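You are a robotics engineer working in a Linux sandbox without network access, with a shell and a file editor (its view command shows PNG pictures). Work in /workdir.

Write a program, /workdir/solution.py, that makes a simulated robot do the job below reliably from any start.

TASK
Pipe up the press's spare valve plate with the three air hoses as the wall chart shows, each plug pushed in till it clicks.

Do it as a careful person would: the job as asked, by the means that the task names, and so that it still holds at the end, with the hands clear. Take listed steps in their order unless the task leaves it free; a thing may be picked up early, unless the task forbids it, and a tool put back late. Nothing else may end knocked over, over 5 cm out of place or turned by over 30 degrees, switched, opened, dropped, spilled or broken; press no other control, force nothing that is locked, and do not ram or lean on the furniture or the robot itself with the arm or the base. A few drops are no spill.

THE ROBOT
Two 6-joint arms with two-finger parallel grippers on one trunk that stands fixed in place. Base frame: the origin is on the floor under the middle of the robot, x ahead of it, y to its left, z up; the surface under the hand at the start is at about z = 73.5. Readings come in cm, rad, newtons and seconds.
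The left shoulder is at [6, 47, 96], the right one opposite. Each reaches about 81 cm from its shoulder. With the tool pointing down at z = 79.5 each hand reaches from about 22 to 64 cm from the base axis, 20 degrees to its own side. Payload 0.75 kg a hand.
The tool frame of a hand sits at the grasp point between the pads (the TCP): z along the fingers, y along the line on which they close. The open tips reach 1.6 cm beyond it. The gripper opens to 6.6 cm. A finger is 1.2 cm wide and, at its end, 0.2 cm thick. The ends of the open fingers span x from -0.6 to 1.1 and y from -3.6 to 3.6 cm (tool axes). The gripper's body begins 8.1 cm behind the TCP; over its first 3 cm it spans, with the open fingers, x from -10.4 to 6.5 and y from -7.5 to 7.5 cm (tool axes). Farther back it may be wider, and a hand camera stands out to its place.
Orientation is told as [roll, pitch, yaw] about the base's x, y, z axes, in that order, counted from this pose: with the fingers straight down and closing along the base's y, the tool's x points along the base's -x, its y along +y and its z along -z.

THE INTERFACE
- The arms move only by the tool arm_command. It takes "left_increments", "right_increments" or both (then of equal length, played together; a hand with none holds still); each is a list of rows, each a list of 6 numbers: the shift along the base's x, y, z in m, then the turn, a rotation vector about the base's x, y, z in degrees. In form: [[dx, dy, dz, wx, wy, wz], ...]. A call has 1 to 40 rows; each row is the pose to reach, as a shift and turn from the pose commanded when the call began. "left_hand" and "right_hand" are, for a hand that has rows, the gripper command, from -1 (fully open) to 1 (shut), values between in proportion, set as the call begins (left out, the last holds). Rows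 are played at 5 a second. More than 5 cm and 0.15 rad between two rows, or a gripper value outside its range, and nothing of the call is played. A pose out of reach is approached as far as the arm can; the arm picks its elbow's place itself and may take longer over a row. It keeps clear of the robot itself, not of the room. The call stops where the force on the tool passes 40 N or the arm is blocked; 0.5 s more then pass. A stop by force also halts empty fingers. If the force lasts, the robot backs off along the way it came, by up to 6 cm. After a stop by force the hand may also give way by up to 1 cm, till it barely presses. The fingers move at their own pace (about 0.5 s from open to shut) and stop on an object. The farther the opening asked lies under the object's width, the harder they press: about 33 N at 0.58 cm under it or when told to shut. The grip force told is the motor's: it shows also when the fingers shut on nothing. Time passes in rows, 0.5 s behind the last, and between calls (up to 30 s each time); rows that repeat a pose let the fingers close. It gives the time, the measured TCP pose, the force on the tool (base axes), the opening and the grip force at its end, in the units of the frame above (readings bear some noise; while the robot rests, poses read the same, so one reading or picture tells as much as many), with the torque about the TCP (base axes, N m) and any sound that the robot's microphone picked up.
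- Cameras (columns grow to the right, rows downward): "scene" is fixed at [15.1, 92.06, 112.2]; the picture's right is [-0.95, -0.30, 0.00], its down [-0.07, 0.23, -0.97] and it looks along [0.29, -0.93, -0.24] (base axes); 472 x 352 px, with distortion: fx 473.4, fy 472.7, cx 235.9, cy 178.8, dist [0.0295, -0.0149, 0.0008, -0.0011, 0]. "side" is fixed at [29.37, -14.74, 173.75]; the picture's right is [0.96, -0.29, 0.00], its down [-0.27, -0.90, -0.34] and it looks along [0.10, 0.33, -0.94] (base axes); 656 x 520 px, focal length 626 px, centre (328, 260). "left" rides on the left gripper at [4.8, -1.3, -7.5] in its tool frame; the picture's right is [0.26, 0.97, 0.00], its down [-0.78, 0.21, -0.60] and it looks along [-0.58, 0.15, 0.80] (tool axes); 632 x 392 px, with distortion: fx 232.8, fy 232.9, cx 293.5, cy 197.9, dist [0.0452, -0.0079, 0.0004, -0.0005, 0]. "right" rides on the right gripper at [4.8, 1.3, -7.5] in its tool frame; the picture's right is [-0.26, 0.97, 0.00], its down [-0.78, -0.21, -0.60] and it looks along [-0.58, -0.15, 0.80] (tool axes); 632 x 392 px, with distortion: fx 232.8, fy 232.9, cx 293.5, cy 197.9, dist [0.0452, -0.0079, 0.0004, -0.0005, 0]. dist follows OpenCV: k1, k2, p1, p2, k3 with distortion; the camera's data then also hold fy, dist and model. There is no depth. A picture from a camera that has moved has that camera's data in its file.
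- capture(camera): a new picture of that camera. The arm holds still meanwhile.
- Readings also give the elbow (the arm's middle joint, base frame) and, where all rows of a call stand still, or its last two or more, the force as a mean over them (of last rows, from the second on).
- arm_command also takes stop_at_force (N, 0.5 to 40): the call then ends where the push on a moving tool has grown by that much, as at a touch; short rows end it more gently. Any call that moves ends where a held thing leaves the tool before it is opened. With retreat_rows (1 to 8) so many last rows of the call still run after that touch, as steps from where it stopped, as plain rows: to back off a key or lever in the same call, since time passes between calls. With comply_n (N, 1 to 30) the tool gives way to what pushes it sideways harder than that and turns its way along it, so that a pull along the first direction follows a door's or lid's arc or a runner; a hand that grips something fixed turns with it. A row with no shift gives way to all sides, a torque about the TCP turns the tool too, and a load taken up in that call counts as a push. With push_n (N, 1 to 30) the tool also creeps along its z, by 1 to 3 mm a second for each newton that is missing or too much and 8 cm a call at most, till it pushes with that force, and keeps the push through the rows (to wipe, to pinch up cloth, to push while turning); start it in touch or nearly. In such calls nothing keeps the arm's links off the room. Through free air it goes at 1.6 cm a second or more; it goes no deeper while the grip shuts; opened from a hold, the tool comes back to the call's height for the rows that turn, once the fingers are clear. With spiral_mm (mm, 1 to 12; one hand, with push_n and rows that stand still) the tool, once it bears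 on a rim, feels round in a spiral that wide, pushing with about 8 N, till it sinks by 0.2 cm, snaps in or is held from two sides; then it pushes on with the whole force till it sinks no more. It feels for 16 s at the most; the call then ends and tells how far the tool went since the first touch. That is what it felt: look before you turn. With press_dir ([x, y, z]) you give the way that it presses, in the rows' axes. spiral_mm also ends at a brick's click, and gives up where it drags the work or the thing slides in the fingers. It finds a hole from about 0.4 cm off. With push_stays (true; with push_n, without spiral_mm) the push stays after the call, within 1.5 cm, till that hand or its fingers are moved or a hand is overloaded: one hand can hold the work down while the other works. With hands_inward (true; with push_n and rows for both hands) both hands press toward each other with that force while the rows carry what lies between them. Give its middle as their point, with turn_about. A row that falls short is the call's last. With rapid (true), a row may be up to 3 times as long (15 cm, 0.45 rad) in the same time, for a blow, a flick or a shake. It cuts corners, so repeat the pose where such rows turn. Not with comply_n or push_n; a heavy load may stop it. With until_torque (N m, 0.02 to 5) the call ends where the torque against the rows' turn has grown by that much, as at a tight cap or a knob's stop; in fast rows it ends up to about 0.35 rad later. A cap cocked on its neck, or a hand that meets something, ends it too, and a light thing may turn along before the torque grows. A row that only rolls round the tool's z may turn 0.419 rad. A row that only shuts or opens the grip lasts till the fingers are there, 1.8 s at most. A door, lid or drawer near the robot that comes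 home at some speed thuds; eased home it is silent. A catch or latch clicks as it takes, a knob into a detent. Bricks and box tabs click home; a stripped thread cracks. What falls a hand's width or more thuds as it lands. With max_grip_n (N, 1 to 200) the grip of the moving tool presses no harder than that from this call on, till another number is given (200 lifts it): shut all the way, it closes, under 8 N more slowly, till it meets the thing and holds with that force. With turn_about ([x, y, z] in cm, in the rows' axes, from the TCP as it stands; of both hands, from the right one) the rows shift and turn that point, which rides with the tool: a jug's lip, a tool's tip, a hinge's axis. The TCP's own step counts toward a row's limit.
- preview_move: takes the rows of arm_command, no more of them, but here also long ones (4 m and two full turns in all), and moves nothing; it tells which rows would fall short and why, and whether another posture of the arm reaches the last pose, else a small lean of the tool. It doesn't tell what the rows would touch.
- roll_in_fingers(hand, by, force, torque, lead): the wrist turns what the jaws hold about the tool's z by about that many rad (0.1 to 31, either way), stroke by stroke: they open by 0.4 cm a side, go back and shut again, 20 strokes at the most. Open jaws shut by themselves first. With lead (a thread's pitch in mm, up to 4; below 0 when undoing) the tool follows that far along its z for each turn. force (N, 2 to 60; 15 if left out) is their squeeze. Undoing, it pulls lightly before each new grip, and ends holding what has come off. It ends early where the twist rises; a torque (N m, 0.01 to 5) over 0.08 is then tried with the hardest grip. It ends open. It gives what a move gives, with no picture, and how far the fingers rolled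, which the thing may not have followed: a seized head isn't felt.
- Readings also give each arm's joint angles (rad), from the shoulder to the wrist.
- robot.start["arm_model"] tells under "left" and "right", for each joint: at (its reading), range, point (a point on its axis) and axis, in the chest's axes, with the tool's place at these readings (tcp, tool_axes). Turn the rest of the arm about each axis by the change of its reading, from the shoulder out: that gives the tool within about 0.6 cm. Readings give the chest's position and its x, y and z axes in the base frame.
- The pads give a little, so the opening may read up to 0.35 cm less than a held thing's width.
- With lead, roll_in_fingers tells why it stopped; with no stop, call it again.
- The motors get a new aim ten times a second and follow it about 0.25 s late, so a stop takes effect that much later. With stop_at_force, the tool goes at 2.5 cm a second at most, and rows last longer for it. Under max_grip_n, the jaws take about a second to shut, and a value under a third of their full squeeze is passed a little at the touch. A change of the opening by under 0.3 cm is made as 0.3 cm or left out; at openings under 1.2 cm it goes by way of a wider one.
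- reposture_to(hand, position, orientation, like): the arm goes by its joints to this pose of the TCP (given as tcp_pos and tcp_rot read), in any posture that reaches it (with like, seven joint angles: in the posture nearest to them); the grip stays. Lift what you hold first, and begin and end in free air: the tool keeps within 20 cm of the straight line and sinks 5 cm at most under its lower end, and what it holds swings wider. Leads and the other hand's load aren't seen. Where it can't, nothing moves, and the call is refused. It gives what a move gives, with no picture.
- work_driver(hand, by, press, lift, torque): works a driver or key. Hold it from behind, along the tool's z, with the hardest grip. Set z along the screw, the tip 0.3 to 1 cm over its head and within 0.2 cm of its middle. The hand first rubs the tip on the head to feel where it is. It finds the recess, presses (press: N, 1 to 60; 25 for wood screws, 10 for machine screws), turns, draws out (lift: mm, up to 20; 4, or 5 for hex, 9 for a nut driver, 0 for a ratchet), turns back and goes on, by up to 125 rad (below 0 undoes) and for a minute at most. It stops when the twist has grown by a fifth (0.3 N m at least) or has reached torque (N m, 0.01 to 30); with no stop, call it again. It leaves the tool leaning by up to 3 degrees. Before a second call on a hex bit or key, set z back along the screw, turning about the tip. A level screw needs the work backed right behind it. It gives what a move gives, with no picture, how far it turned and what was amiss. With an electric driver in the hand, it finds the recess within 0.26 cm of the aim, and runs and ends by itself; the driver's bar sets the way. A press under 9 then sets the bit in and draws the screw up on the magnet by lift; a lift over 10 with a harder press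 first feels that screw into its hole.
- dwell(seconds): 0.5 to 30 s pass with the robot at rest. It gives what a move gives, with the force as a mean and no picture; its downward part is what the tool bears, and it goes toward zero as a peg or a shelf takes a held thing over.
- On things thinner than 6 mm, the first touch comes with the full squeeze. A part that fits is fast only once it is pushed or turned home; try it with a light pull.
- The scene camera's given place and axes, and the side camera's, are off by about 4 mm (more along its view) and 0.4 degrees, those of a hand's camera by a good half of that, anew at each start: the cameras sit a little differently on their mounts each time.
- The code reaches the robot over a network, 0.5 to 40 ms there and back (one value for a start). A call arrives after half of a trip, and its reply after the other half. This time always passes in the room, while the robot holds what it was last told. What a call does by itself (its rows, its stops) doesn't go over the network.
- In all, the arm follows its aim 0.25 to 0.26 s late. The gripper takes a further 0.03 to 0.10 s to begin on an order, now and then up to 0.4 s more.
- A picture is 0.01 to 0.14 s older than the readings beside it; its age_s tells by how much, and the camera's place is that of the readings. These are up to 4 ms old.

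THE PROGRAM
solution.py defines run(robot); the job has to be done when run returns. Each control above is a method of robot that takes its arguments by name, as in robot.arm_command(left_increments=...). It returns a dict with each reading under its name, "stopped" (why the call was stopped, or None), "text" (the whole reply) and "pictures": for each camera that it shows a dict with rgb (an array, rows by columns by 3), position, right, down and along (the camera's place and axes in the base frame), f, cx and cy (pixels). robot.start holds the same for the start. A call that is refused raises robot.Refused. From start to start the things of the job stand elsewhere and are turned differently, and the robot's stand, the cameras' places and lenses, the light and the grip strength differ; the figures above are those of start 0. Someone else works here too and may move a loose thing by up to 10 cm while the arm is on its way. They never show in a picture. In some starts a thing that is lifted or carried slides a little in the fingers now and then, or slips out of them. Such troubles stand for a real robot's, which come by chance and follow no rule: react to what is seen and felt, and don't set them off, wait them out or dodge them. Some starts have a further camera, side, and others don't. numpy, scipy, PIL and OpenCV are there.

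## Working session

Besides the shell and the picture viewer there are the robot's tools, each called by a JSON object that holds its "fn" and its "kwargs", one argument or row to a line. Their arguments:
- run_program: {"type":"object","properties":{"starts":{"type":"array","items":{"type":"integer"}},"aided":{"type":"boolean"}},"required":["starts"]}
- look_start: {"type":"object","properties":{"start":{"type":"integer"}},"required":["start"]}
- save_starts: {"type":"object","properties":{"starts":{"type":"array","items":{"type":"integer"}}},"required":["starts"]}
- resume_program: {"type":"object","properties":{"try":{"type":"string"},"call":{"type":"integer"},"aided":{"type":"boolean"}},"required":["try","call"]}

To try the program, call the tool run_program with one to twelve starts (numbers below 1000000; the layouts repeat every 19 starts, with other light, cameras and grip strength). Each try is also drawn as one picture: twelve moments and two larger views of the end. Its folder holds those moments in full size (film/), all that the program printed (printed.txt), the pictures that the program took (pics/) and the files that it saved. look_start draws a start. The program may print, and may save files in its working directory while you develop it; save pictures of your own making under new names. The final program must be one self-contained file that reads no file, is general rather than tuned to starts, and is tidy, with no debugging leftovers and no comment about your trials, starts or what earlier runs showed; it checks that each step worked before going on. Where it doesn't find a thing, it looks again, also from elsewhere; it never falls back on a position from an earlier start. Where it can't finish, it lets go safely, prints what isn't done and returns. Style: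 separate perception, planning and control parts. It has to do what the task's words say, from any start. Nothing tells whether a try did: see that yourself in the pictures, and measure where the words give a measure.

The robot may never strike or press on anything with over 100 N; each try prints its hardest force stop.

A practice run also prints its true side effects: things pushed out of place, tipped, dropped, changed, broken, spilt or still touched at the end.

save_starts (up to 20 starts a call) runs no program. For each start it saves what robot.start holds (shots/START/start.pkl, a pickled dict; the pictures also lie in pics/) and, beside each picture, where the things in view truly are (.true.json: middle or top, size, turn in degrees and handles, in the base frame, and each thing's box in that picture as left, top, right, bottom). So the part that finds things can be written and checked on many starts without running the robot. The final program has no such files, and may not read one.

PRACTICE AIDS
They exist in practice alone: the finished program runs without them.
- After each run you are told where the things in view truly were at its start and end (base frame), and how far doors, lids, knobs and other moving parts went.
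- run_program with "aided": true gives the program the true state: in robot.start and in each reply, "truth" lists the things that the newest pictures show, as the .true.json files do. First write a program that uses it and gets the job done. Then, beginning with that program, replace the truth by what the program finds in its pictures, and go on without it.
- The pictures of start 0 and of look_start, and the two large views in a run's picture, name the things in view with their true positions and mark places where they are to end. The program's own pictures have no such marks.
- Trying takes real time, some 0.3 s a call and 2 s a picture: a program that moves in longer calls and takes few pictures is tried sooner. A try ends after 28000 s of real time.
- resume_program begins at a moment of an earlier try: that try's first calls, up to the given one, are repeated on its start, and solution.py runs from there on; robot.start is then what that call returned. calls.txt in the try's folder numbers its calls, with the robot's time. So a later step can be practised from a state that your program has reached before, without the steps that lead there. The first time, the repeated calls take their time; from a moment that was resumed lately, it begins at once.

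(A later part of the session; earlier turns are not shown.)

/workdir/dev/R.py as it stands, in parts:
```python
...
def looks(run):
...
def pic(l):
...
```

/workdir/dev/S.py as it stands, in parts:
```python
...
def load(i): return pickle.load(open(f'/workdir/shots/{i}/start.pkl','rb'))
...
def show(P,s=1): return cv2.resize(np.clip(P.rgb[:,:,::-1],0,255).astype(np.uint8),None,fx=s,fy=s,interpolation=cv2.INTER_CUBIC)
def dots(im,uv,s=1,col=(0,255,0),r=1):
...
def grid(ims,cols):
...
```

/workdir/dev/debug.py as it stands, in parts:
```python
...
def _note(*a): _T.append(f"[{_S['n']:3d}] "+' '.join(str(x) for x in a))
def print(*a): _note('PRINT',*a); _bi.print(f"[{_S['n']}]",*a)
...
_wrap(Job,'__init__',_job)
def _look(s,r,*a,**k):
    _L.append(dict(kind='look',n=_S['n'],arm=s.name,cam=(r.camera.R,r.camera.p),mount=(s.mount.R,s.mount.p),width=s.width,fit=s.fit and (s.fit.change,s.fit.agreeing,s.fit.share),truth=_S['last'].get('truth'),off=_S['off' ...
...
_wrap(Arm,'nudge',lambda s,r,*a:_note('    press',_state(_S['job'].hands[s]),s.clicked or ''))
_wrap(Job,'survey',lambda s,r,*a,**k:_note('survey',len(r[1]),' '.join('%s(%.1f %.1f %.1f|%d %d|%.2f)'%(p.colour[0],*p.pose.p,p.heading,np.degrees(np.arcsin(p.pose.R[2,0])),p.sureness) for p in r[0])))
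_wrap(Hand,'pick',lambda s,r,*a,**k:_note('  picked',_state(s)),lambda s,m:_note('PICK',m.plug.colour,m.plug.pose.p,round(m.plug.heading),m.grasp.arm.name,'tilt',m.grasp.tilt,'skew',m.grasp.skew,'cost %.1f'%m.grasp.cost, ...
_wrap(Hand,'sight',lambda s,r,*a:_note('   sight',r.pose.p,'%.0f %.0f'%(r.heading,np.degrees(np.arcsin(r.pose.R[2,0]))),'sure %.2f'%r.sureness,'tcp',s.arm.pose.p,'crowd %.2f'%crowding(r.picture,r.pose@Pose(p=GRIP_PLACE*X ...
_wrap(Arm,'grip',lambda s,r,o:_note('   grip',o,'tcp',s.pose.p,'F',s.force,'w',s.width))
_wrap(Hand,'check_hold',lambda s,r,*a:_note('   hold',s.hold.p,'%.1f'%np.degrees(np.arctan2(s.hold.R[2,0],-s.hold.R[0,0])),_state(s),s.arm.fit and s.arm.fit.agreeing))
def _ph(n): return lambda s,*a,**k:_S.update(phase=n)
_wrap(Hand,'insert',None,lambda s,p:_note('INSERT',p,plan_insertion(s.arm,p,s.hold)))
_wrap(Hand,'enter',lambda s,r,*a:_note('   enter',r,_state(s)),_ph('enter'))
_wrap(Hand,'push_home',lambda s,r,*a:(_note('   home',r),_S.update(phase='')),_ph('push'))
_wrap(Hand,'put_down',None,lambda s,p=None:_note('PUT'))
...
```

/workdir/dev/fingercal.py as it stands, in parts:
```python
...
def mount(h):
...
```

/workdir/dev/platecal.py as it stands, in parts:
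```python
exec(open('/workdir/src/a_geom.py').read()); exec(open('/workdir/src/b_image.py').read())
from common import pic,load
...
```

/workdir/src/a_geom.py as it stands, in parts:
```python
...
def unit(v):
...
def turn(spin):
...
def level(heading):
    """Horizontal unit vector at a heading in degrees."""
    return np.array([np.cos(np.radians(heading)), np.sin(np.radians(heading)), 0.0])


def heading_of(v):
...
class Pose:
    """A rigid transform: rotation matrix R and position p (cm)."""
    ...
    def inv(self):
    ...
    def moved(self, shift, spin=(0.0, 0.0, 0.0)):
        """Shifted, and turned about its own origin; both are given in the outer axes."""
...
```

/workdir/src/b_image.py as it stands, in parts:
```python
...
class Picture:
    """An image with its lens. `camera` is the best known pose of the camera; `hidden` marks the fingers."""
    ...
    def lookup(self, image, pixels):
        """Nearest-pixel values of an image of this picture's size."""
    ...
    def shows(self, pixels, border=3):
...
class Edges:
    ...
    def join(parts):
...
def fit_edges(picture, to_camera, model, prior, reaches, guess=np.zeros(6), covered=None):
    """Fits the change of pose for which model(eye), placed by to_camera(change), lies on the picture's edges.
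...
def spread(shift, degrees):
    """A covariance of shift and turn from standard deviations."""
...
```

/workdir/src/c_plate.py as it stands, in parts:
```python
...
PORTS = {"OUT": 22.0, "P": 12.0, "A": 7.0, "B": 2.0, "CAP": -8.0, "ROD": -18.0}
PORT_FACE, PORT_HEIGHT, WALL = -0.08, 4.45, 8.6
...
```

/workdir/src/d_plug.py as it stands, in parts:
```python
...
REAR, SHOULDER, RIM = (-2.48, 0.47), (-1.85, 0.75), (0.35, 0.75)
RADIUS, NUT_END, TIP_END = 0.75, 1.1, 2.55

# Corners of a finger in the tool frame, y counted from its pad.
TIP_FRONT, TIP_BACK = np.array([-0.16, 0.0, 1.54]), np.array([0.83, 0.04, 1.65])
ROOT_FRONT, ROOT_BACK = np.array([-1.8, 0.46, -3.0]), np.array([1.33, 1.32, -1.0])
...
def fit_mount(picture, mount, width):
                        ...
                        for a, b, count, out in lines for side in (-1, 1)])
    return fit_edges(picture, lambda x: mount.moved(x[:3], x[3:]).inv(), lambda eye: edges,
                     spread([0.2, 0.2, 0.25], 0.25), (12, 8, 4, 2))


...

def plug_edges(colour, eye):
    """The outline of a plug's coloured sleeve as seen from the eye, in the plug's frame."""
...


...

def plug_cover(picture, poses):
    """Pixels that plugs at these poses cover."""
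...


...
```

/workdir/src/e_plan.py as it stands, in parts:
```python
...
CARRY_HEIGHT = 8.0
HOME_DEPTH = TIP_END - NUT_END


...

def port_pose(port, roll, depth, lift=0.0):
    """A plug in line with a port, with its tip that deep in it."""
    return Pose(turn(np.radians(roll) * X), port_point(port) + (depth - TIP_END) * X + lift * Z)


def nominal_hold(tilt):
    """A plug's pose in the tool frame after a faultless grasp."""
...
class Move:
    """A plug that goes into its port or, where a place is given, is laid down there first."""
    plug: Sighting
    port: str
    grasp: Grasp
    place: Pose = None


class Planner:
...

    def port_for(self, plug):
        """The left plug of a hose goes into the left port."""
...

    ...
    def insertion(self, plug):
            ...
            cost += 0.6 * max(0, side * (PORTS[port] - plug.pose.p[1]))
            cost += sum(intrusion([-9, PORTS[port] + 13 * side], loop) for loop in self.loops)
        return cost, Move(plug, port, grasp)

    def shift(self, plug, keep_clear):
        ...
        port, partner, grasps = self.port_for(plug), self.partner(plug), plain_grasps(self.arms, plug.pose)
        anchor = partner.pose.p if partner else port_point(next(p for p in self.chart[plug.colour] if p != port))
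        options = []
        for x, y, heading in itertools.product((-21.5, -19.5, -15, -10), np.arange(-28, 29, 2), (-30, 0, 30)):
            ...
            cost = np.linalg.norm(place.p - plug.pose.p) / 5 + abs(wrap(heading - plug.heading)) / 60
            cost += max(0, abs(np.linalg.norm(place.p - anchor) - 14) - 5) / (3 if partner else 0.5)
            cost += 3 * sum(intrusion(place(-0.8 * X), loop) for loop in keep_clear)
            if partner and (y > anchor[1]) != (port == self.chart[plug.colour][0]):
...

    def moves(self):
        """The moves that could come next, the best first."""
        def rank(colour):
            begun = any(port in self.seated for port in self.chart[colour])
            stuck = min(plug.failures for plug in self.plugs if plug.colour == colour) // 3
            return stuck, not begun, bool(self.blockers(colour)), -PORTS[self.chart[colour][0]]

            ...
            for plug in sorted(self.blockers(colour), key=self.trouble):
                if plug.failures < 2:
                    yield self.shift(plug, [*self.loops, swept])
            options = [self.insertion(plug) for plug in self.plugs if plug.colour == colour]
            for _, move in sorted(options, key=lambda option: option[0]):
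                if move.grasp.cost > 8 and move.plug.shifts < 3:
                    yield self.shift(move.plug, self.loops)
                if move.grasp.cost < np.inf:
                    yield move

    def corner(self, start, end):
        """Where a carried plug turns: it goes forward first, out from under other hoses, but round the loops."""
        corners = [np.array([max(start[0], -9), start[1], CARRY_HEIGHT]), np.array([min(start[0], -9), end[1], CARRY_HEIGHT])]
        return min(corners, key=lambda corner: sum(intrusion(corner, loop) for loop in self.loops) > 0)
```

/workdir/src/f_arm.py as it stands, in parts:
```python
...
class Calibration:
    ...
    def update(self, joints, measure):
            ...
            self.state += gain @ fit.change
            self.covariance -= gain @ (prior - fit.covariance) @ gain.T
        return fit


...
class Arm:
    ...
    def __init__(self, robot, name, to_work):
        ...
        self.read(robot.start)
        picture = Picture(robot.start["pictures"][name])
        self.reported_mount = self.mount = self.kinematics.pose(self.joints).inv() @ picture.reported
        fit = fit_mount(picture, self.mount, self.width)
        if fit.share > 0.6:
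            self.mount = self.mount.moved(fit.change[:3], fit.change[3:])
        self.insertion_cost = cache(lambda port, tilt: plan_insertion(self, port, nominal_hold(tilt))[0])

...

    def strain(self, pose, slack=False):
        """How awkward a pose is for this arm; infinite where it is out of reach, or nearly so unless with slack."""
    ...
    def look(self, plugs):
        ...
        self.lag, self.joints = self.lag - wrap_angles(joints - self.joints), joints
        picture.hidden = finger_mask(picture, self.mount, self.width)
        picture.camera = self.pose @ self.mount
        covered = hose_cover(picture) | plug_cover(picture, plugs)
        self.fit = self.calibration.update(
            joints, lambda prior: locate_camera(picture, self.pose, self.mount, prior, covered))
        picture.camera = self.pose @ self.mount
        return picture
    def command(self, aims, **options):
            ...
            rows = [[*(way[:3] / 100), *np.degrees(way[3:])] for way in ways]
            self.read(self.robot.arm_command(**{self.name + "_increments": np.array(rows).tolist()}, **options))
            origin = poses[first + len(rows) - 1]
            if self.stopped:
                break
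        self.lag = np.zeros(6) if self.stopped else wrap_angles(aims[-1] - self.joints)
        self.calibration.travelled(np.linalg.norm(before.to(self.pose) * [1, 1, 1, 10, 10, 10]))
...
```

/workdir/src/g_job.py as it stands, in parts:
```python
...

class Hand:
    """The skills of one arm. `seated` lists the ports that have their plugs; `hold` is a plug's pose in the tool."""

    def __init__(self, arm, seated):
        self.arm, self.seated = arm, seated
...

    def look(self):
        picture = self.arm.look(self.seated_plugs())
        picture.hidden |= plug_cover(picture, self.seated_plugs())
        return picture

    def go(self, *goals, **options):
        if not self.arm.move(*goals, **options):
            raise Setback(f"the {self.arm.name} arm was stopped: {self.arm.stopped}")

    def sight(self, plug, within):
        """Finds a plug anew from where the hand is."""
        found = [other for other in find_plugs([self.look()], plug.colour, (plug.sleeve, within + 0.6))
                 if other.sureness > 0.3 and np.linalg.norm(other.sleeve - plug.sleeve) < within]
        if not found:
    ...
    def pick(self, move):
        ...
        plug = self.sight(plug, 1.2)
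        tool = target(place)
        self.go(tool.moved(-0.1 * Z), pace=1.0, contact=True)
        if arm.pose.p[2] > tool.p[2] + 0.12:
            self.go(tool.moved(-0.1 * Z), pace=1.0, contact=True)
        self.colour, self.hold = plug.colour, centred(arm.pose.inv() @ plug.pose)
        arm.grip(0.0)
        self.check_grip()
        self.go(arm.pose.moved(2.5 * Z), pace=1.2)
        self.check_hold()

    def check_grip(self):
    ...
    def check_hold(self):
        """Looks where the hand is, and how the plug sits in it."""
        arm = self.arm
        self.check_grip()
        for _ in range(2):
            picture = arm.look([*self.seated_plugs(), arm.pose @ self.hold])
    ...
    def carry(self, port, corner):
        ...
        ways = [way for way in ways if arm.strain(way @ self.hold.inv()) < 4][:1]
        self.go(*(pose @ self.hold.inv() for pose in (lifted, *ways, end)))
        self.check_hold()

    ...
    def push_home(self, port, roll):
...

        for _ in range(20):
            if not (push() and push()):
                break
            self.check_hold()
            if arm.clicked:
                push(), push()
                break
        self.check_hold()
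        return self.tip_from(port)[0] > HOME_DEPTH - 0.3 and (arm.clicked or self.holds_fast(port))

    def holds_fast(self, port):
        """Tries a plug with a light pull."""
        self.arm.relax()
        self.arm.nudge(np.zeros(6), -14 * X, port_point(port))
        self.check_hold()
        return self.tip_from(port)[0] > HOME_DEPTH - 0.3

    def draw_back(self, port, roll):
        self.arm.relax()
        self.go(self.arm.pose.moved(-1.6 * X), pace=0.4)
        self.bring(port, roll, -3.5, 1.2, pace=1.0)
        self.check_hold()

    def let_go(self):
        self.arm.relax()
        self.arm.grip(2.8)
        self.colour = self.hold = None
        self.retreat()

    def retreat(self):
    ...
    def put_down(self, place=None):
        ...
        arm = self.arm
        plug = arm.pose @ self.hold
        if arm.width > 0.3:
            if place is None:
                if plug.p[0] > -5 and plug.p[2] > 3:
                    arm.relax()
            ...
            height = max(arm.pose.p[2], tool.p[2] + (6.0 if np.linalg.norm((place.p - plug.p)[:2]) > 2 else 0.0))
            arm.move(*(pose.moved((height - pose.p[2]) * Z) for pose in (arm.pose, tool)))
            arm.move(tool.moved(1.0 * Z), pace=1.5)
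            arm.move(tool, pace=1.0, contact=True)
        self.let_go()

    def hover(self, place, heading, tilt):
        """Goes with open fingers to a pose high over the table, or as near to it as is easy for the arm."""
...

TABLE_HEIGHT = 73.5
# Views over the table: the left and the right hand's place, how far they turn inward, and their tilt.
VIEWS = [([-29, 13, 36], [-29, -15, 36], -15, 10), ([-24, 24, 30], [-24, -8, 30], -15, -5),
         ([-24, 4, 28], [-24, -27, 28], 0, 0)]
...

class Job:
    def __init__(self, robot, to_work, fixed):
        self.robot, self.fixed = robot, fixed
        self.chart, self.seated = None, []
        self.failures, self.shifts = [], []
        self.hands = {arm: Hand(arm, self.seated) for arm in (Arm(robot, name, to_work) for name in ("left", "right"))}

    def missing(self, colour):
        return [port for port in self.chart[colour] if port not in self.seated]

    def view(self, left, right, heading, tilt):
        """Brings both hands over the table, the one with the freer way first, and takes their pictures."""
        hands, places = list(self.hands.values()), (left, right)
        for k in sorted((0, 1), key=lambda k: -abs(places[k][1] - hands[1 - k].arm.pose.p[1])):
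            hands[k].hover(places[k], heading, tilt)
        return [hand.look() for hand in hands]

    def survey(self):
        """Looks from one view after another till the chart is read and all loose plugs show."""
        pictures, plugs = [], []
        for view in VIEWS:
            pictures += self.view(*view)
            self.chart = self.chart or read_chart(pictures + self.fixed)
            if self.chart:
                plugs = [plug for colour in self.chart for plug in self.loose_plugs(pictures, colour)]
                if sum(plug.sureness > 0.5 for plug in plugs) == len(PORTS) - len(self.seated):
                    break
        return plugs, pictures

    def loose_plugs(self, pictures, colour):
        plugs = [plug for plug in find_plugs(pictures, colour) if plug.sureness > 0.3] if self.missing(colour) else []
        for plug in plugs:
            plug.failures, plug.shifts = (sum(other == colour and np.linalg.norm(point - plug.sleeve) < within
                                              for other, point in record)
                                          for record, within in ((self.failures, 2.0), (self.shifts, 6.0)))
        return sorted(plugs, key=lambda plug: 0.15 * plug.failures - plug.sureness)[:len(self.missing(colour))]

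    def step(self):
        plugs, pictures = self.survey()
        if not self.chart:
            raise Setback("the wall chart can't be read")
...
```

```bash
cd /workdir; cp -r src /workdir/dev/src_013; python - <<'E'
def sub(p,*pairs):
    s=open(p).read()
    for a,b in zip(pairs[::2],pairs[1::2]):
        assert s.count(a)==1,(p,a,s.count(a))
        s=s.replace(a,b)
    open(p,'w').write(s)

sub('src/a_geom.py',
'''    """Horizontal unit vector at a heading in degrees."""
    return np.array([np.cos(np.radians(heading)), np.sin(np.radians(heading)), 0.0])''',
'''    """Horizontal unit vectors at headings in degrees."""
    angle = np.radians(heading)
    return np.stack([np.cos(angle), np.sin(angle), 0 * angle], -1)''')

sub('src/d_plug.py',
'''RADIUS, NUT_END, TIP_END = 0.75, 1.1, 2.55
''','''RADIUS, NUT_END, TIP_END = 0.75, 1.1, 2.55
HOME_DEPTH = TIP_END - NUT_END
HOSE_RADIUS, HOSE_LENGTH = 0.32, 31.0
''',
'''    return fit_edges(picture, lambda x: mount.moved(x[:3], x[3:]).inv(), lambda eye: edges,
                     spread([0.2, 0.2, 0.25], 0.25), (12, 8, 4, 2))
''','''    prior = spread([0.2, 0.2, 0.25], 0.25)
    fits = [fit_edges(picture, lambda x: mount.moved(x[:3], x[3:]).inv(), lambda eye: edges, prior, (12, 8, 4, 2),
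                      np.r_[guess, 0, 0, 0]) for guess in itertools.product((-0.3, 0.3), (-0.3, 0.3), (-0.5, 0, 0.5))]
    return max(fits, key=lambda fit: fit.agreeing - 0.3 * np.sum(fit.change ** 2 / np.diag(prior)))
''',
'''def plug_edges(colour, eye):''','''def port_pose(port, roll, depth, lift=0.0):
    """A plug in line with a port, with its tip that deep in it."""
    return Pose(turn(np.radians(roll) * X), port_point(port) + (depth - TIP_END) * X + lift * Z)


def plug_edges(colour, eye):''',
'''def plug_cover(picture, poses):''','''def find_in_port(picture, colour, port):
    """How deep the tip of a plug of that colour is in a port; None if none shows there."""
    depths = np.arange(0.0, HOME_DEPTH + 0.3, 0.1)
    centres = port_pose(port, 0, 0).p + np.outer(depths, X)
    scores = plug_likeness(picture, colour, centres, np.tile(X, (len(depths), 1)))
    if scores.max() < 0.25:
        return None
    guess = port_pose(port, 0, depths[np.argmax(scores + 0.05 * depths)])
    pose, _ = fit_plug(picture, colour, guess, spread([0.6, 0.08, 0.05], [0.01, 1, 1.5]))
    return pose(TIP_END * X)[0] - PORT_FACE


def trace_hose(plug, length=16):
    """Follows a plug's hose over the table (a beam search). Gives (cm from the plug, pose) where it shows."""
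    picture = plug.picture
    own = cv2.GaussianBlur(picture.paint[plug.colour], (0, 0), 0.8)
    unknown = picture.hidden | (np.max(list(picture.paint.values()), 0) > picture.paint[plug.colour] + 0.4)
    paint = np.where(unknown, 0.4, own)
    paths = np.array([[plug.pose(REAR[0] * X) * [1, 1, 0] + HOSE_RADIUS * Z]])
    headings, scores = np.array([plug.heading]), np.zeros(1)
    for _ in range(length):
        parents, bends = (grid.ravel() for grid in np.meshgrid(np.arange(len(scores)), np.arange(-24, 25, 6)))
        headings = headings[parents] + bends
        spots = paths[parents, -1] - level(headings)
        scores = scores[parents] + picture.lookup(paint, picture.pixels(spots)) - (bends / 40) ** 2
        best = np.argsort(-scores)[:400]
        paths, headings, scores = np.hstack([paths[parents], spots[:, None]])[best], headings[best], scores[best]
    path, pixels = paths[0], picture.pixels(paths[0])
    seen = picture.shows(pixels) & (picture.lookup(paint, pixels) > 0.45)
    return [(k, plug_pose([*path[k, :2], RADIUS], path[k - 1] - path[k + 1]))
            for k in range(2, length) if seen[k - 1:k + 2].all()]


def plug_cover(picture, poses):''')

sub('src/e_plan.py',
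'''HOME_DEPTH = TIP_END - NUT_END
''','',
'''def port_pose(port, roll, depth, lift=0.0):
    """A plug in line with a port, with its tip that deep in it."""
    return Pose(turn(np.radians(roll) * X), port_point(port) + (depth - TIP_END) * X + lift * Z)


''','',
'''    """A plug that goes into its port or, where a place is given, is laid down there first."""
    plug: Sighting
    port: str
    grasp: Grasp
    place: Pose = None
''','''    """A plug goes into its port or, where a place is given, is laid down there first.

    With a handle, it is that spot on its hose which is taken and drawn to the place.
    """
    plug: Sighting
    port: str
    grasp: Grasp
    place: Pose = None
    handle: Pose = None
''',
'''    def port_for(self, plug):''','''    def anchor(self, plug):
        """Where the other end of a plug's hose is; None if it neither shows nor sits in a port."""
        ends = [port_point(port) for port in self.chart[plug.colour] if port in self.seated]
        return self.partner(plug).pose.p if self.partner(plug) else next(iter(ends), None)

    def port_for(self, plug):''',
'''            cost += sum(intrusion([-9''','''            cost += 3 * sum(intrusion([-9''',
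'''        anchor = partner.pose.p if partner else port_point(next(p for p in self.chart[plug.colour] if p != port))
        options = []''','''        anchor, options = self.anchor(plug), []''',
'''            cost += max(0, abs(np.linalg.norm(place.p - anchor) - 14) - 5) / (3 if partner else 0.5)
''','''            if anchor is not None:
                cost += max(0, abs(np.linalg.norm(place.p - anchor) - 14) - 5) / (3 if partner else 0.5)
''',
'''    def moves(self):''','''    def drag(self, plug, keep_clear):
        """A move that draws a plug by its hose out from under others, and clear of the plate and those loops."""
        anchor, lies, options = None if self.partner(plug) else self.anchor(plug), plug.pose.p * [1, 1, 0], []
        for along, handle in trace_hose(plug):
            crowd = max(crowding(plug.picture, handle.moved(height * Z), 3.0, -0.6, plug.colour) for height in (0, 2, 4))
            for heading, way in itertools.product(range(0, 360, 20), (5, 8, 11, 14)):
                end = handle.p + way * level(heading)
                trail = lies - end * [1, 1, 0]
                lands = end + unit(trail) * min(np.linalg.norm(trail), np.linalg.norm(lies - handle.p))
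                faults = [lands[0] + 9, -23 - lands[0], 5 - np.linalg.norm(lands - lies), -29 - end[0], abs(end[1]) - 30,
                          0 if anchor is None else np.linalg.norm(end - anchor) + along - HOSE_LENGTH,
                          *(intrusion(lands, loop) for loop in keep_clear),
                          *(intrusion(point, loop) / 2 for loop in self.loops for point in (handle.p, end))]
                cost = 30 * crowd + along / 8 + way / 6 + 2 * np.maximum(faults, 0).sum()
                options.append((cost + np.linalg.norm(unit(trail) - handle.R[:, 0]), handle, plug_pose(end, trail)))
        best, move = np.inf, None
        for cost, handle, place in sorted(options, key=lambda option: option[0]):
            if cost > best:
                break
            for arm, tilt, skew in itertools.product(self.arms, (0, 15), (0, 180)):
                total = cost + pick_cost(arm, handle, tilt, skew) + pick_cost(arm, place, tilt, skew)
                if total < best:
                    best, move = total, Move(plug, None, Grasp(total, arm, tilt, skew), place, handle)
        return move

    def moves(self):''',
'''            stuck = min(plug.failures for plug in self.plugs if plug.colour == colour) // 3
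''','''            stuck = min(plug.failures for plug in self.plugs if plug.colour == colour) // 5
''',
'''                if plug.failures < 2:
                    yield self.shift(plug, [*self.loops, swept])
''','''                if plug.failures < 2:
                    yield self.shift(plug, [*self.loops, swept])
                if plug.failures < 4:
                    yield self.drag(plug, [*self.loops, swept])
''',
'''                if move.grasp.cost > 8 and move.plug.shifts < 3:
                    yield self.shift(move.plug, self.loops)
                if move.grasp.cost < np.inf:
                    yield move
''','''                if move.plug.failures % 4 > 1:
                    yield self.drag(move.plug, self.loops)
                if move.grasp.cost > 8 and move.plug.shifts < 3:
                    yield self.shift(move.plug, self.loops)
                yield move if move.grasp.cost < np.inf else self.drag(move.plug, self.loops)
''',
'''        corners = [np.array([max(start[0], -9), start[1], CARRY_HEIGHT]), np.array([min(start[0], -9), end[1], CARRY_HEIGHT])]
''','''        corners = np.array([[max(start[0], -9), start[1], CARRY_HEIGHT], [min(start[0], -9), end[1], CARRY_HEIGHT]])
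''')

sub('src/f_arm.py',
'''        self.fit = self.calibration.update(
            joints, lambda prior: locate_camera(picture, self.pose, self.mount, prior, covered))
''','''        self.calibration.update(joints, lambda prior: locate_camera(picture, self.pose, self.mount, prior, covered))
''',
'''            self.covariance -= gain @ (prior - fit.covariance) @ gain.T
        return fit
''','''            self.covariance -= gain @ (prior - fit.covariance) @ gain.T
''',
'''            self.read(self.robot.arm_command(**{self.name + "_increments": np.array(rows).tolist()}, **options))
''','''            try:
                self.read(self.robot.arm_command(**{self.name + "_increments": np.array(rows).tolist()}, **options))
            except self.robot.Refused as refusal:
                self.stopped = str(refusal)
''',
'''        picture = Picture(robot.start["pictures"][name])
        self.reported_mount = self.mount = self.kinematics.pose(self.joints).inv() @ picture.reported
        fit = fit_mount(picture, self.mount, self.width)
        if fit.share > 0.6:
            self.mount = self.mount.moved(fit.change[:3], fit.change[3:])
''','''        picture = Picture(robot.start["pictures"][name])
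        self.reported_mount = self.mount = self.kinematics.pose(self.joints).inv() @ picture.reported
        self.mount_share = 0.6
        self.find_mount(picture)
''',
'''    def strain(self, pose, slack=False):''','''    def find_mount(self, picture):
        """Takes the camera's place on the tool from the best sight of the open fingers so far."""
        if self.mount_share < 0.9 and self.width > self.FULL_OPENING - 0.2:
            fit = fit_mount(picture, self.reported_mount, self.width)
            if fit.share > self.mount_share:
                self.mount, self.mount_share = self.reported_mount.moved(fit.change[:3], fit.change[3:]), fit.share

    def strain(self, pose, slack=False):''',
'''        picture.hidden = finger_mask(picture, self.mount, self.width)
''','''        self.find_mount(picture)
        picture.hidden = finger_mask(picture, self.mount, self.width)
''')

sub('src/g_job.py',
'''class Hand:
    """The skills of one arm. `seated` lists the ports that have their plugs; `hold` is a plug's pose in the tool."""
''','''class Hand:
    """The skills of one arm. `seated` holds the ports that have their plugs; `hold` is a plug's pose in the tool."""
    SNAG_FORCE = 24
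''',
'''    def look(self):
        picture = self.arm.look(self.seated_plugs())
        picture.hidden |= plug_cover(picture, self.seated_plugs())
        return picture
''','''    def look(self):
        return self.arm.look(self.seated_plugs())

    def mask_seated(self, picture):
        picture.hidden |= plug_cover(picture, self.seated_plugs())
        return picture
''',
'''    def sight(self, plug, within):
        """Finds a plug anew from where the hand is."""
        found = [other for other in find_plugs([self.look()], plug.colour, (plug.sleeve, within + 0.6))
''','''    def haul(self, *goals):
        """Goes through the poses with a hose in tow, and stops if it catches."""
        self.arm.relax()
        self.go(*goals, stop_at_force=self.SNAG_FORCE)

    def pinch(self, tool):
        """Sets the fingertips on the table at a pose close by, eases off and shuts them."""
        arm = self.arm
        self.go(tool.moved(-0.1 * Z), pace=1.0, contact=True)
        if arm.pose.p[2] > tool.p[2] + 0.12:
            self.go(tool.moved(-0.1 * Z), pace=1.0, contact=True)
        for _ in range(2):
            if arm.relax() and arm.grip(0.0):
                break

    def sight(self, plug, within):
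        """Finds a plug anew from where the hand is."""
        found = [other for other in find_plugs([self.mask_seated(self.look())], plug.colour, (plug.sleeve, within + 0.6))
''',
'''        tool = target(place)
        self.go(tool.moved(-0.1 * Z), pace=1.0, contact=True)
        if arm.pose.p[2] > tool.p[2] + 0.12:
            self.go(tool.moved(-0.1 * Z), pace=1.0, contact=True)
        self.colour, self.hold = plug.colour, centred(arm.pose.inv() @ plug.pose)
        arm.grip(0.0)
        self.check_grip()
        self.go(arm.pose.moved(2.5 * Z), pace=1.2)
        self.check_hold()
''','''        self.pinch(target(place))
        self.colour, self.hold = plug.colour, centred(arm.pose.inv() @ plug.pose)
        self.check_grip()
        self.go(arm.pose.moved(2.5 * Z), pace=1.2)
        self.check_hold()

    def drag(self, move):
        """Takes a hose at the move's handle and draws it low over the table to the move's place."""
        arm, grasp = self.arm, move.grasp
        start, end = (grasp_pose(spot, grasp.tilt, grasp.skew, 0.0) for spot in (move.handle, move.place))
        for distance in (LOOK_BACK, 5.0, 2.2):
            self.go(backed(start, distance), **arm.grip_option(3.0))
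            self.look()
        try:
            self.pinch(start)
            if not 0.2 < arm.width < 1.0:
                raise Setback(f"the fingers do not hold the {move.plug.colour} hose alone")
            self.haul(start.moved(0.8 * Z), end.moved(0.8 * Z))
        finally:
            self.let_go()
''',
'''        self.go(*(pose @ self.hold.inv() for pose in (lifted, *ways, end)))
''','''        self.haul(*(pose @ self.hold.inv() for pose in (lifted, *ways, end)))
''',
'''        arm = self.arm
        arm.clicked = False
        if not sits_well''','''        arm = self.arm
        arm.clicked = False
        if not sits_well''',
'''        for _ in range(20):
            if not (push() and push()):
                break
            self.check_hold()
            if arm.clicked:
                push(), push()
                break
        self.check_hold()
        return self.tip_from(port)[0] > HOME_DEPTH - 0.3 and (arm.clicked or self.holds_fast(port))

    def holds_fast(self, port):
        """Tries a plug with a light pull."""
        self.arm.relax()
        self.arm.nudge(np.zeros(6), -14 * X, port_point(port))
        self.check_hold()
        return self.tip_from(port)[0] > HOME_DEPTH - 0.3
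''','''        for _ in range(20):
            clicked = arm.clicked
            stopped = not (push() and push())
            self.check_hold()
            if clicked or stopped or (self.tip_from(port)[0] > HOME_DEPTH - 0.12 and arm.force[0] < -27):
                break
        return self.tip_from(port)[0] > HOME_DEPTH - (0.3 if arm.clicked else 0.12)

    def inspect(self, colour, port, tilt):
        """Looks closely at a plug in its port, and pushes it home if it stands proud."""
        arm, hold, depth = self.arm, nominal_hold(tilt), HOME_DEPTH
        _, roll = plan_insertion(arm, port, hold)
        for distance in (7.0, 4.5, 2.2):
            self.go(backed(port_pose(port, roll, depth) @ hold.inv(), distance), **arm.grip_option(3.2))
            depth = find_in_port(self.look(), colour, port)
            if depth is None:
                raise Setback(f"no {colour} plug shows in {port}")
            if depth > HOME_DEPTH - 0.1:
                return self.go(backed(arm.pose, 7.0 - distance))
        self.go(port_pose(port, roll, depth) @ hold.inv(), pace=1.0, contact=True)
        self.colour, self.hold, arm.clicked = colour, hold, False
        try:
            arm.grip(0.0)
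            self.check_hold()
            if not self.push_home(port, roll):
                raise Setback(f"the {colour} plug does not go home in {port}")
        finally:
            self.let_go()
''',
'''        plug = arm.pose @ self.hold
        if arm.width > 0.3:
''','''        plug = arm.pose @ self.hold
        latched = any(np.linalg.norm(self.tip_from(port) - HOME_DEPTH * X) < 0.35 for port in PORTS)
        if arm.width > 0.3 and not latched:
''',
'''            arm.move(*(pose.moved((height - pose.p[2]) * Z) for pose in (arm.pose, tool)))
            arm.move(tool.moved(1.0 * Z), pace=1.5)
''','''            arm.relax()
            if not arm.move(*(pose.moved((height - pose.p[2]) * Z) for pose in (arm.pose, tool)),
                            stop_at_force=self.SNAG_FORCE):
                tool = arm.pose.moved((tool.p[2] - arm.pose.p[2] + 0.3) * Z)
            arm.move(tool.moved(1.0 * Z), pace=1.5)
''')
s=open('src/g_job.py').read()
s=s[:s.index('class Job:')]+'''class Job:
    def __init__(self, robot, to_work, fixed):
        self.fixed, self.chart = fixed, None
        self.seated, self.inspected = set(), set()
        self.failures, self.shifts = [], []
        self.hands = {arm: Hand(arm, self.seated) for arm in (Arm(robot, name, to_work) for name in ("left", "right"))}

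    def ports(self):
        return [(colour, port) for colour, ports in self.chart.items() for port in ports]

    def missing(self, colour):
        return [port for port in self.chart[colour] if port not in self.seated]

    def view(self, left, right, heading, tilt):
        """Brings both hands over the table, the one with the freer way first, and takes their pictures."""
        hands, places = list(self.hands.values()), (left, right)
        for k in sorted((0, 1), key=lambda k: -abs(places[k][1] - hands[1 - k].arm.pose.p[1])):
            hands[k].hover(places[k], heading, tilt)
        pictures = [hand.look() for hand in hands]
        self.chart = self.chart or read_chart(pictures + self.fixed)
        if self.chart:
            self.check_ports(pictures)
        return [hand.mask_seated(picture) for hand, picture in zip(hands, pictures)]

    def check_ports(self, pictures):
        """Notes which of the ports in view have their plugs."""
        for colour, port in self.ports():
            sleeve = port_pose(port, 0, HOME_DEPTH)(np.outer([SHOULDER[0], RIM[0]], X))
            views = [picture for picture in pictures if picture.shows(picture.pixels(sleeve)).all()]
            if any(find_in_port(picture, colour, port) is not None for picture in views):
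                self.seated.add(port)
            elif views:
                self.seated.discard(port)

    def survey(self):
        """Looks from one view after another till the chart is read and all loose plugs show."""
        pictures, plugs = [], []
        for view in VIEWS:
            pictures += self.view(*view)
            if self.chart:
                plugs = [plug for colour in self.chart for plug in self.loose_plugs(pictures, colour)]
                if sum(plug.sureness > 0.5 for plug in plugs) == len(PORTS) - len(self.seated):
                    break
        if not self.chart:
            raise Setback("the wall chart can't be read")
        return plugs, pictures

    def loose_plugs(self, pictures, colour):
        plugs = [plug for plug in find_plugs(pictures, colour) if plug.sureness > 0.3] if self.missing(colour) else []
        for plug in plugs:
            plug.failures, plug.shifts = (sum(other == colour and np.linalg.norm(point - plug.sleeve) < within
                                              for other, point in record)
                                          for record, within in ((self.failures, 2.0), (self.shifts, 6.0)))
        return sorted(plugs, key=lambda plug: 0.15 * plug.failures - plug.sureness)[:len(self.missing(colour))]

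    def take_hand(self, arm):
        """The hand of that arm, with the other one out of its way."""
        next(hand for other, hand in self.hands.items() if other is not arm).park()
        return self.hands[arm]

    def make_move(self, plugs, pictures):
        planner = Planner(list(self.hands), self.chart, self.seated, plugs, pictures)
        move = next(filter(None, planner.moves()), None)
        if move is None:
            raise Setback("no loose plug shows that can be reached")
        hand, plug = self.take_hand(move.grasp.arm), move.plug
        self.inspected.clear()
        self.failures.append((plug.colour, plug.sleeve))
        if move.handle:
            return hand.drag(move)
        hand.pick(move)
        if move.place:
            self.shifts.append((plug.colour, move.place(-0.8 * X)))
            hand.put_down(move.place)
        else:
            try:
                hand.carry(move.port, planner.corner(plug.pose.p, port_point(move.port)))
            except Snag:
                self.failures.append((plug.colour, plug.sleeve))
                hand.put_down(plug.pose)
                raise
            hand.insert(move.port)
            self.seated.add(move.port)
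        self.failures.pop()

    def inspect(self):
        """Checks from close by that every plug is right home."""
        hand = None
        for colour, port in sorted(self.ports(), key=lambda pair: -PORTS[pair[1]]):
            if port not in self.inspected:
                grasp = min(Grasp(arm.insertion_cost(port, tilt) + abs(tilt - 20) / 20, arm, tilt)
                            for arm in self.hands for tilt in TILTS)
                if hand is not self.hands[grasp.arm]:
                    hand = self.take_hand(grasp.arm)
                hand.inspect(colour, port, grasp.tilt)
                self.inspected.add(port)

    def run(self):
        for _ in range(MAX_STEPS):
            try:
                plugs, pictures = self.survey()
                if len(self.seated) < len(PORTS):
                    self.make_move(plugs, pictures)
                else:
                    self.inspect()
                    break
            except Setback as setback:
                print(setback)
                for hand in self.hands.values():
                    hand.recover()
        for hand in self.hands.values():
            hand.park()
        self.report()

    def report(self):
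        empty, doubtful = set(PORTS) - self.seated, self.seated - self.inspected
        if empty:
            print(f"Not done: no plug is in {', '.join(sorted(empty))}.")
        elif doubtful:
            print(f"Not sure that the plug is right home in {', '.join(sorted(doubtful))}.")
        else:
            print("All six plugs are home.")


def run(robot):
    to_work, fixed = find_work_frame(robot)
    if to_work is None:
        print("Not done: the valve plate was not found, and no hose is plugged in.")
    else:
        Job(robot, to_work, fixed).run()
'''
open('src/g_job.py','w').write(s)
sub('src/g_job.py',
'''TABLE_HEIGHT = 73.5
''','''TABLE_HEIGHT = 73.5
MAX_STEPS = 36
''',
'''class Hand:
''','''class Snag(Setback):
    """A hose in tow has caught on something."""


class Hand:
''',
'''        self.arm.relax()
        self.go(*goals, stop_at_force=self.SNAG_FORCE)
''','''        self.arm.relax()
        if not self.arm.move(*goals, stop_at_force=self.SNAG_FORCE):
            raise Snag(f"the {self.arm.name} arm was stopped with a hose in tow: {self.arm.stopped}")
''',
'''    def hover(self, place, heading, tilt):''','''    def recover(self):
        """Empties the hand and takes it up off the hoses."""
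        if self.hold:
            self.put_down()
        elif self.arm.pose.p[2] < 10:
            self.retreat()

    def hover(self, place, heading, tilt):''')
E
python - <<'E'
p='/workdir/dev/debug.py'; s=open(p).read()
s=s.replace("def _look(s,r,*a,**k):","_lc=locate_camera\ndef locate_camera(*a):\n    _S['fit']=_lc(*a); return _S['fit']\ndef _look(s,r,*a,**k):\n    s.fit=_S['fit']")
s=s.replace("m.place and (m.place.p,round(heading_of(m.place.R[:,0])))))","m.place and (m.place.p,round(heading_of(m.place.R[:,0])))))\n_wrap(Hand,'drag',None,lambda s,m:_note('DRAG',m.plug.colour,m.plug.pose.p,m.grasp.arm.name,'tilt',m.grasp.tilt,'skew',m.grasp.skew,'cost %.1f'%m.grasp.cost,m.handle.p,round(heading_of(m.handle.R[:,0])),'->',m.place.p,round(heading_of(m.place.R[:,0]))))\n_fp=find_in_port\ndef find_in_port(pic,col,port):\n    d=_fp(pic,col,port)\n    if pic.camera.p[2]<26: _note('   DEPTH',port,d and round(d-HOME_DEPTH,2),[round(t['centre'][0]-_S['off'][0]+1.18,2) for t in _S['last'].get('truth') or [] if t['name']==col+' hose plug' and abs(t['centre'][1]-_S['off'][1]-PORTS[port])<1])\n    return d\n_wrap(Arm,'__init__',lambda s,r,*a:_note('mount',s.mount.p,s.mount_share))")
s=s.replace("_note('survey',len(r[1]),","_note('survey',len(r[1]),'/'.join(sorted(s.seated)),")
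open(p,'w').write(s)
E
dev/build.sh; cd dev; cat > u21.py <<'E'
from R import *
for d in sorted(glob.glob('/workdir/runs/013_start*'))+sorted(glob.glob('/workdir/shots/*')):
    o=[]
    for name,sd in(('left',-1),('right',1)):
        f=f'{d}/pics/000_{name}.png'
        data=json.load(open(f[:-3]+'json')); data['rgb']=cv2.imread(f)[:,:,::-1]; P=Picture(data)
        R=np.array([[-.26*sd,.97,0],[-.78,-.21*sd,-.6],[-.58,-.15*sd,.8]]).T; u,_,vt=np.linalg.svd(R); m=Pose(u@vt,[4.8,1.3*sd,-7.5])
        fit=fit_mount(P,m,6.6); o.append('%s %.2f %.1f'%(fit.change[:3],fit.share,np.degrees(np.linalg.norm(fit.change[3:]))))
    print(d[-7:],*o)
E
time python u21.py | awk '{print}' | head -40
```

```text
start19 [-0.04 -0.02 -0.19] 1.00 0.2 [-0.13  0.27 -0.31] 0.98 0.1
start20 [-0.03  0.06  0.26] 0.98 0.2 [-0.25 -0.25  0.2 ] 1.00 0.2
start23 [-0.43 -0.02  0.27] 0.98 0.1 [ 0.15  0.34 -0.21] 1.00 0.2
start25 [ 0.06 -0.14 -0.39] 0.95 0.1 [-0.13  0.    0.23] 1.00 0.2
start26 [-0.    0.11 -0.24] 0.84 0.2 [ 0.39  0.22 -0.45] 0.94 0.3
start28 [-0.18  0.38  0.36] 1.00 0.2 [-0.01  0.22  0.06] 1.00 0.2
start29 [-0.26 -0.07  0.25] 1.00 0.3 [-0.03 -0.04  0.14] 0.95 0.2
start30 [-0.12  0.09 -0.02] 0.97 0.2 [-0.31 -0.2   0.06] 1.00 0.3
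start31 [ 0.09 -0.02 -0.32] 0.98 0.3 [-0.1   0.12 -0.08] 0.95 0.1
start32 [-0.05  0.05 -0.22] 0.92 0.2 [-0.05  0.19  0.12] 1.00 0.1
start33 [ 0.07 -0.21  0.09] 0.98 0.2 [ 0.48  0.32 -0.6 ] 0.98 0.2
start34 [-0.02 -0.02  0.32] 1.00 0.2 [-0.24  0.21  0.1 ] 0.97 0.2
shots/0 [ 0.06  0.19 -0.  ] 0.98 0.2 [-0.    0.25 -0.04] 1.00 0.0
shots/1 [-0.22 -0.01  0.36] 1.00 0.1 [-0.05  0.05  0.01] 0.95 0.1
hots/10 [-0.03  0.07 -0.22] 1.00 0.4 [ 0.16  0.14 -0.33] 1.00 0.2
hots/11 [ 0.06  0.09 -0.1 ] 1.00 0.1 [-0.23  0.27  0.15] 0.98 0.2
hots/12 [ 0.23 -0.09 -0.17] 0.98 0.2 [ 0.09 -0.25  0.11] 1.00 0.2
hots/13 [-0.07 -0.04  0.21] 0.95 0.6 [0.02 0.09 0.02] 1.00 0.2
hots/14 [-0.1   0.02  0.1 ] 1.00 0.3 [-0.08 -0.18  0.13] 0.98 0.2
hots/15 [ 0.16 -0.08  0.12] 0.97 0.3 [-0.17  0.03  0.07] 0.97 0.2
hots/16 [-0.23  0.13 -0.25] 0.98 0.4 [-0.25 -0.    0.07] 0.98 0.1
hots/17 [-0.03 -0.08 -0.06] 0.98 0.2 [-0.17  0.07 -0.25] 0.98 0.2
hots/18 [-0.14  0.21  0.18] 1.00 0.4 [0.2  0.   0.07] 1.00 0.2
shots/2 [-0.33  0.17  0.6 ] 0.97 0.4 [-0.27 -0.2   0.32] 0.98 0.2
shots/3 [ 0.08 -0.07 -0.2 ] 0.97 0.2 [ 0.26  0.1  -0.07] 1.00 0.2
shots/4 [-0.07  0.03  0.2 ] 1.00 0.2 [-0.21 -0.02  0.23] 1.00 0.2
shots/5 [-0.03  0.03 -0.23] 0.97 0.3 [0.06 0.05 0.07] 1.00 0.1
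shots/6 [ 0.14  0.09 -0.27] 1.00 0.3 [ 0.07  0.09 -0.22] 0.98 0.1
shots/7 [ 0.3  -0.09 -0.32] 1.00 0.2 [-0.04 -0.12  0.02] 0.97 0.3
shots/8 [ 0.1   0.1  -0.27] 1.00 0.4 [-0.28 -0.12  0.05] 1.00 0.2
shots/9 [ 0.15 -0.07  0.26] 0.98 0.3 [-0.38 -0.09  0.23] 0.98 0.5
real	0m15.004s
user	0m14.768s
sys	0m0.231s
```

```bash
cd /workdir; grep -E "survey|PICK|PRINT" runs/013_start19/notes.txt | sed -n 19,24p | cut -c1-150;  grep -E "survey|PICK|PRINT" runs/013_start31/notes.txt | cut -c1-200 | sed -n 4,34p
```

```text
[393] survey 4 y(-3.7 -7.6 0.7|0 0|0.66)
[394] PICK yellow [-3.75 -7.63  0.74] 1 left tilt 25 skew 0 cost 0.5 -> B None
[397] PRINT the yellow plug is not where it was seen
[405] survey 4 y(-3.7 -7.6 0.7|0 0|0.64)
[406] PICK yellow [-3.74 -7.62  0.75] 0 left tilt 25 skew 0 cost 0.5 -> B None
[409] PRINT the yellow plug is not where it was seen
[ 34] PICK blue [-13.56  11.64   0.76] -14 left tilt 0 skew 0 cost 0.2 -> CAP (array([-19.5 ,  10.  ,   0.75]), 30)
[ 37] PRINT the blue plug is not where it was seen
[ 41] survey 2 r(-8.8 7.4 0.7|-23 -1|0.58) r(-13.3 -2.6 0.7|-24 -2|0.57) b(-10.0 25.6 0.7|2 -3|0.62) b(-13.6 11.7 0.8|-10 -3|0.58) y(-15.2 -8.0 0.7|17 -2|0.81) y(-11.9 -18.6 0.7|16 -2|0.77)
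[ 42] PICK blue [-13.62  11.65   0.75] -11 left tilt 0 skew 0 cost 0.2 -> CAP (array([-19.5 ,   8.  ,   0.75]), 0)
[ 47] PRINT the blue plug is not where it was seen
[ 51] survey 2 r(-13.3 -2.6 0.7|-24 -3|0.60) r(-8.8 7.4 0.7|-23 -1|0.57) b(-10.0 25.6 0.7|1 -3|0.61) b(-13.5 11.5 0.8|-20 0|0.58) y(-15.2 -8.0 0.7|17 -2|0.82) y(-11.9 -18.6 0.8|16 -2|0.77)
[ 52] PICK red [-8.83  7.44  0.74] -24 left tilt 15 skew 0 cost 0.6 -> OUT None
[115] survey 2 r(-11.9 5.3 0.7|-46 -3|0.64) b(-10.2 25.5 0.7|1 -5|0.61) b(-13.4 11.6 0.7|-16 -3|0.59) y(-15.1 -8.0 0.7|17 -2|0.86) y(-11.9 -18.6 0.7|16 -2|0.79)
[116] PICK red [-11.85   5.25   0.74] -46 left tilt 15 skew 0 cost 0.5 -> P None
[190] survey 6 b(-10.1 25.5 0.7|0 -3|0.57) b(-13.3 11.8 0.7|-16 0|0.52) y(-15.2 -7.9 0.7|18 -2|0.72) y(-12.0 -18.6 0.7|14 -3|0.70)
[191] PICK yellow [-15.21  -7.95   0.74] 19 left tilt 20 skew 0 cost 0.0 -> B None
[261] survey 6 b(-10.1 25.5 0.7|0 -3|0.57) b(-13.3 11.8 0.7|-13 -2|0.50) y(-11.2 -15.3 0.7|-46 -1|0.69)
[262] PICK yellow [-11.24 -15.33   0.74] -47 left tilt 25 skew 0 cost 3.4 -> ROD None
[333] survey 6 b(-10.1 25.5 0.7|0 -4|0.56) b(-13.2 11.9 0.7|-13 -3|0.47)
[334] PICK blue [-13.23  11.9    0.73] -13 left tilt 15 skew 0 cost 1.3 -> CAP None
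[345] PRINT the left arm was stopped: stopped in row 14 (left hand): the force on the tool passed its limit at 40 N (the readings are from after the stop); the commanded pose is now the measured one
[357] survey 2 b(-10.0 16.8 0.7|12 -3|0.58) b(-13.9 -2.2 0.7|-29 -3|0.56)
[358] PICK blue [-13.89  -2.16   0.74] -30 left tilt 20 skew 0 cost 0.5 -> CAP None
[433] survey 2 b(-12.2 11.6 2.6|34 -32|0.59)
[434] PICK blue [-12.2   11.55   2.65] 35 left tilt 25 skew 0 cost 0.1 -> A None
[442] PRINT the fingers do not hold the blue plug alone
[460] survey 6 b(-10.7 13.3 0.7|57 -1|0.47)
[461] PICK blue [-10.71  13.28   0.72] 58 left tilt 20 skew 0 cost 0.0 -> A None
[469] PRINT the fingers do not hold the blue plug alone
[484] survey 6 b(-10.7 13.3 0.7|57 -1|0.47)
[485] PICK blue [-10.73  13.26   0.72] 58 left tilt 20 skew 0 cost 0.0 -> A None
[493] PRINT the fingers do not hold the blue plug alone
[508] survey 6 b(-10.7 13.4 0.7|57 -1|0.48)
[509] PICK blue [-10.65  13.35   0.72] 58 left tilt 20 skew 0 cost 0.0 -> A None
[516] PRINT the blue plug is not where it was seen
[528] survey 6 b(-10.7 13.3 0.7|58 -1|0.48)
```

```bash
cd /workdir/dev; sed -n 1,30p u12.py; cat > u22.py <<'E'
from R import *
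import sys
CH={'red':('OUT','P'),'blue':('A','CAP'),'yellow':('B','ROD')}
class Rob:
    def __init__(s,st): s.start=load(st%19)
ims=[]
for a in sys.argv[1:]:
    run,n0,n1,col,seated=a.split(','); seated=set(seated.split('/'))-{''}
    L=[l for l in looks(run) if int(n0)<=l['n']<=int(n1)]; Ps=[pic(l) for l in L]
    plugs=[p for c in CH for p in find_plugs(Ps,c)[:sum(q not in seated for q in CH[c])]]
    arms=[Arm(Rob(int(run.split('start')[1])),n,Pose(p=-L[0]['off'])) for n in('left','right')]
    pl=Planner(arms,CH,seated,plugs,Ps)
    for p in plugs:
        if p.colour!=col: continue
        t=time.time(); m=pl.drag(p,pl.loops); print(p.pose.p,time.time()-t,m and (m.grasp.arm.name,m.grasp.tilt,m.grasp.skew,m.grasp.cost,m.handle.p,m.place.p,heading_of(m.place.R[:,0])))
        P=p.picture; im=show(P,3); tr=trace_hose(p,34); print([k for k,_ in tr])
        dots(im,P.pixels(np.array([q.p-.43*Z for _,q in tr])),3,r=2)
        if m: dots(im,P.pixels(np.array([m.handle.p,m.place.p])),3,(255,0,255),4)
        u=P.pixels(p.pose.p-5*X)*3; ims.append(cv2.getRectSubPix(im,(500,450),(float(u[0]),float(u[1]))))
cv2.imwrite('/workdir/v/a.png',grid(ims,3))
E
python u22.py 013_start19,386,393,yellow,OUT/P/A/CAP/ROD 013_start31,322,333,blue,OUT/P/B/ROD 013_start31,470,484,blue,OUT/CAP/B/ROD 013_start31,0,4,yellow,
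```

```text
from S import *
import sys
class Rb: pass
for i in range(19):
    s=load(i); r=Rb(); r.start=s; t=time.time()
    if i%2: s['pictures'].pop('side')
    W,fixed=find_work_frame(r); arms=[Arm(r,n,W) for n in('left','right')]; off=tplate(W.inv().p)
    ch=read_chart(fixed); good={'red':['OUT','P'],'blue':['A','CAP'],'yellow':['B','ROD']}
    plugs=[Sighting(t['name'].split()[0],plug_pose(np.array(t['centre'])-off,level(t['yaw']+90)),1.,fixed[-1]) for t in truth(i)]
    out=f'{i} {len(fixed)} chart {ch==good if ch else None} n {len(plugs)}: '; seated=[]
    for k in range(10):
        if not plugs: break
        m=next(filter(None,Planner(arms,good,seated,plugs,fixed).moves()),None)
        if m is None: out+='NONE'; break
        out+=f"{m.plug.colour[0]}({m.plug.pose.p[0]:.0f},{m.plug.pose.p[1]:.0f}){m.grasp.arm.name[0].upper()}>"+(f"({m.place.p[0]:.0f},{m.place.p[1]:.0f}) " if m.place else f"{m.port} ")
        if m.place: m.plug.pose=m.place; m.plug.shifts+=1
        else:
            seated.append(m.port); plugs=[p for p in plugs if p is not m.plug]
            for p in plugs:
                if p.colour==m.plug.colour: sd=-1 if m.port==good[p.colour][0] else 1; p.pose=plug_pose([-9,PORTS[m.port]+13*sd,.75],level(20*sd))
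    print(out,'%.0fs'%(time.time()-t))
[-3.75 -7.63  0.74] 0.16797637939453125 ('left', 15, 0, np.float64(10.367208127444611), array([-9.22, -7.78,  0.75]), array([-23.22,  -7.78,   0.75]), 0.44896731978618015)
[2, 3, 4]
[-10.1   25.53   0.74] 0.3644750118255615 ('left', 0, 0, np.float64(1.6228076390249726), array([-14.58,  25.5 ,   0.75]), array([-19.58,  25.5 ,   0.75]), 0.19401506892926468)
[2, 3, 4, 5, 6, 7, 8, 9, 10, 11, 12, 13, 14, 15, 16, 17, 18, 19, 20, 21, 22, 23, 24, 25, 26, 27, 28, 29, 30, 31, 32]
[-13.23  11.9    0.73] 0.011452913284301758 None
[]Traceback (most recent call last):
  File "/workdir/dev/u22.py", line 17, in <module>
    dots(im,P.pixels(np.array([q.p-.43*Z for _,q in tr])),3,r=2)
            ~~~~~~~~^^^^^^^^^^^^^^^^^^^^^^^^^^^^^^^^^^^^^
  File "/workdir/src/b_image.py", line 63, in pixels
    return self.project(self.camera.inv()(points))
                        ~~~~~~~~~~~~~~~~~^^^^^^^^
  File "/workdir/src/a_geom.py", line 61, in __call__
    return np.asarray(points, float) @ self.R.T + self.p
           ~~~~~~~~~~~~~~~~~~~~~~~~~~^~~~~~~~~~
ValueError: matmul: Input operand 1 has a mismatch in its core dimension 0, with gufunc signature (n?,k),(k,m?)->(n?,m?) (size 3 is different from 0)
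```

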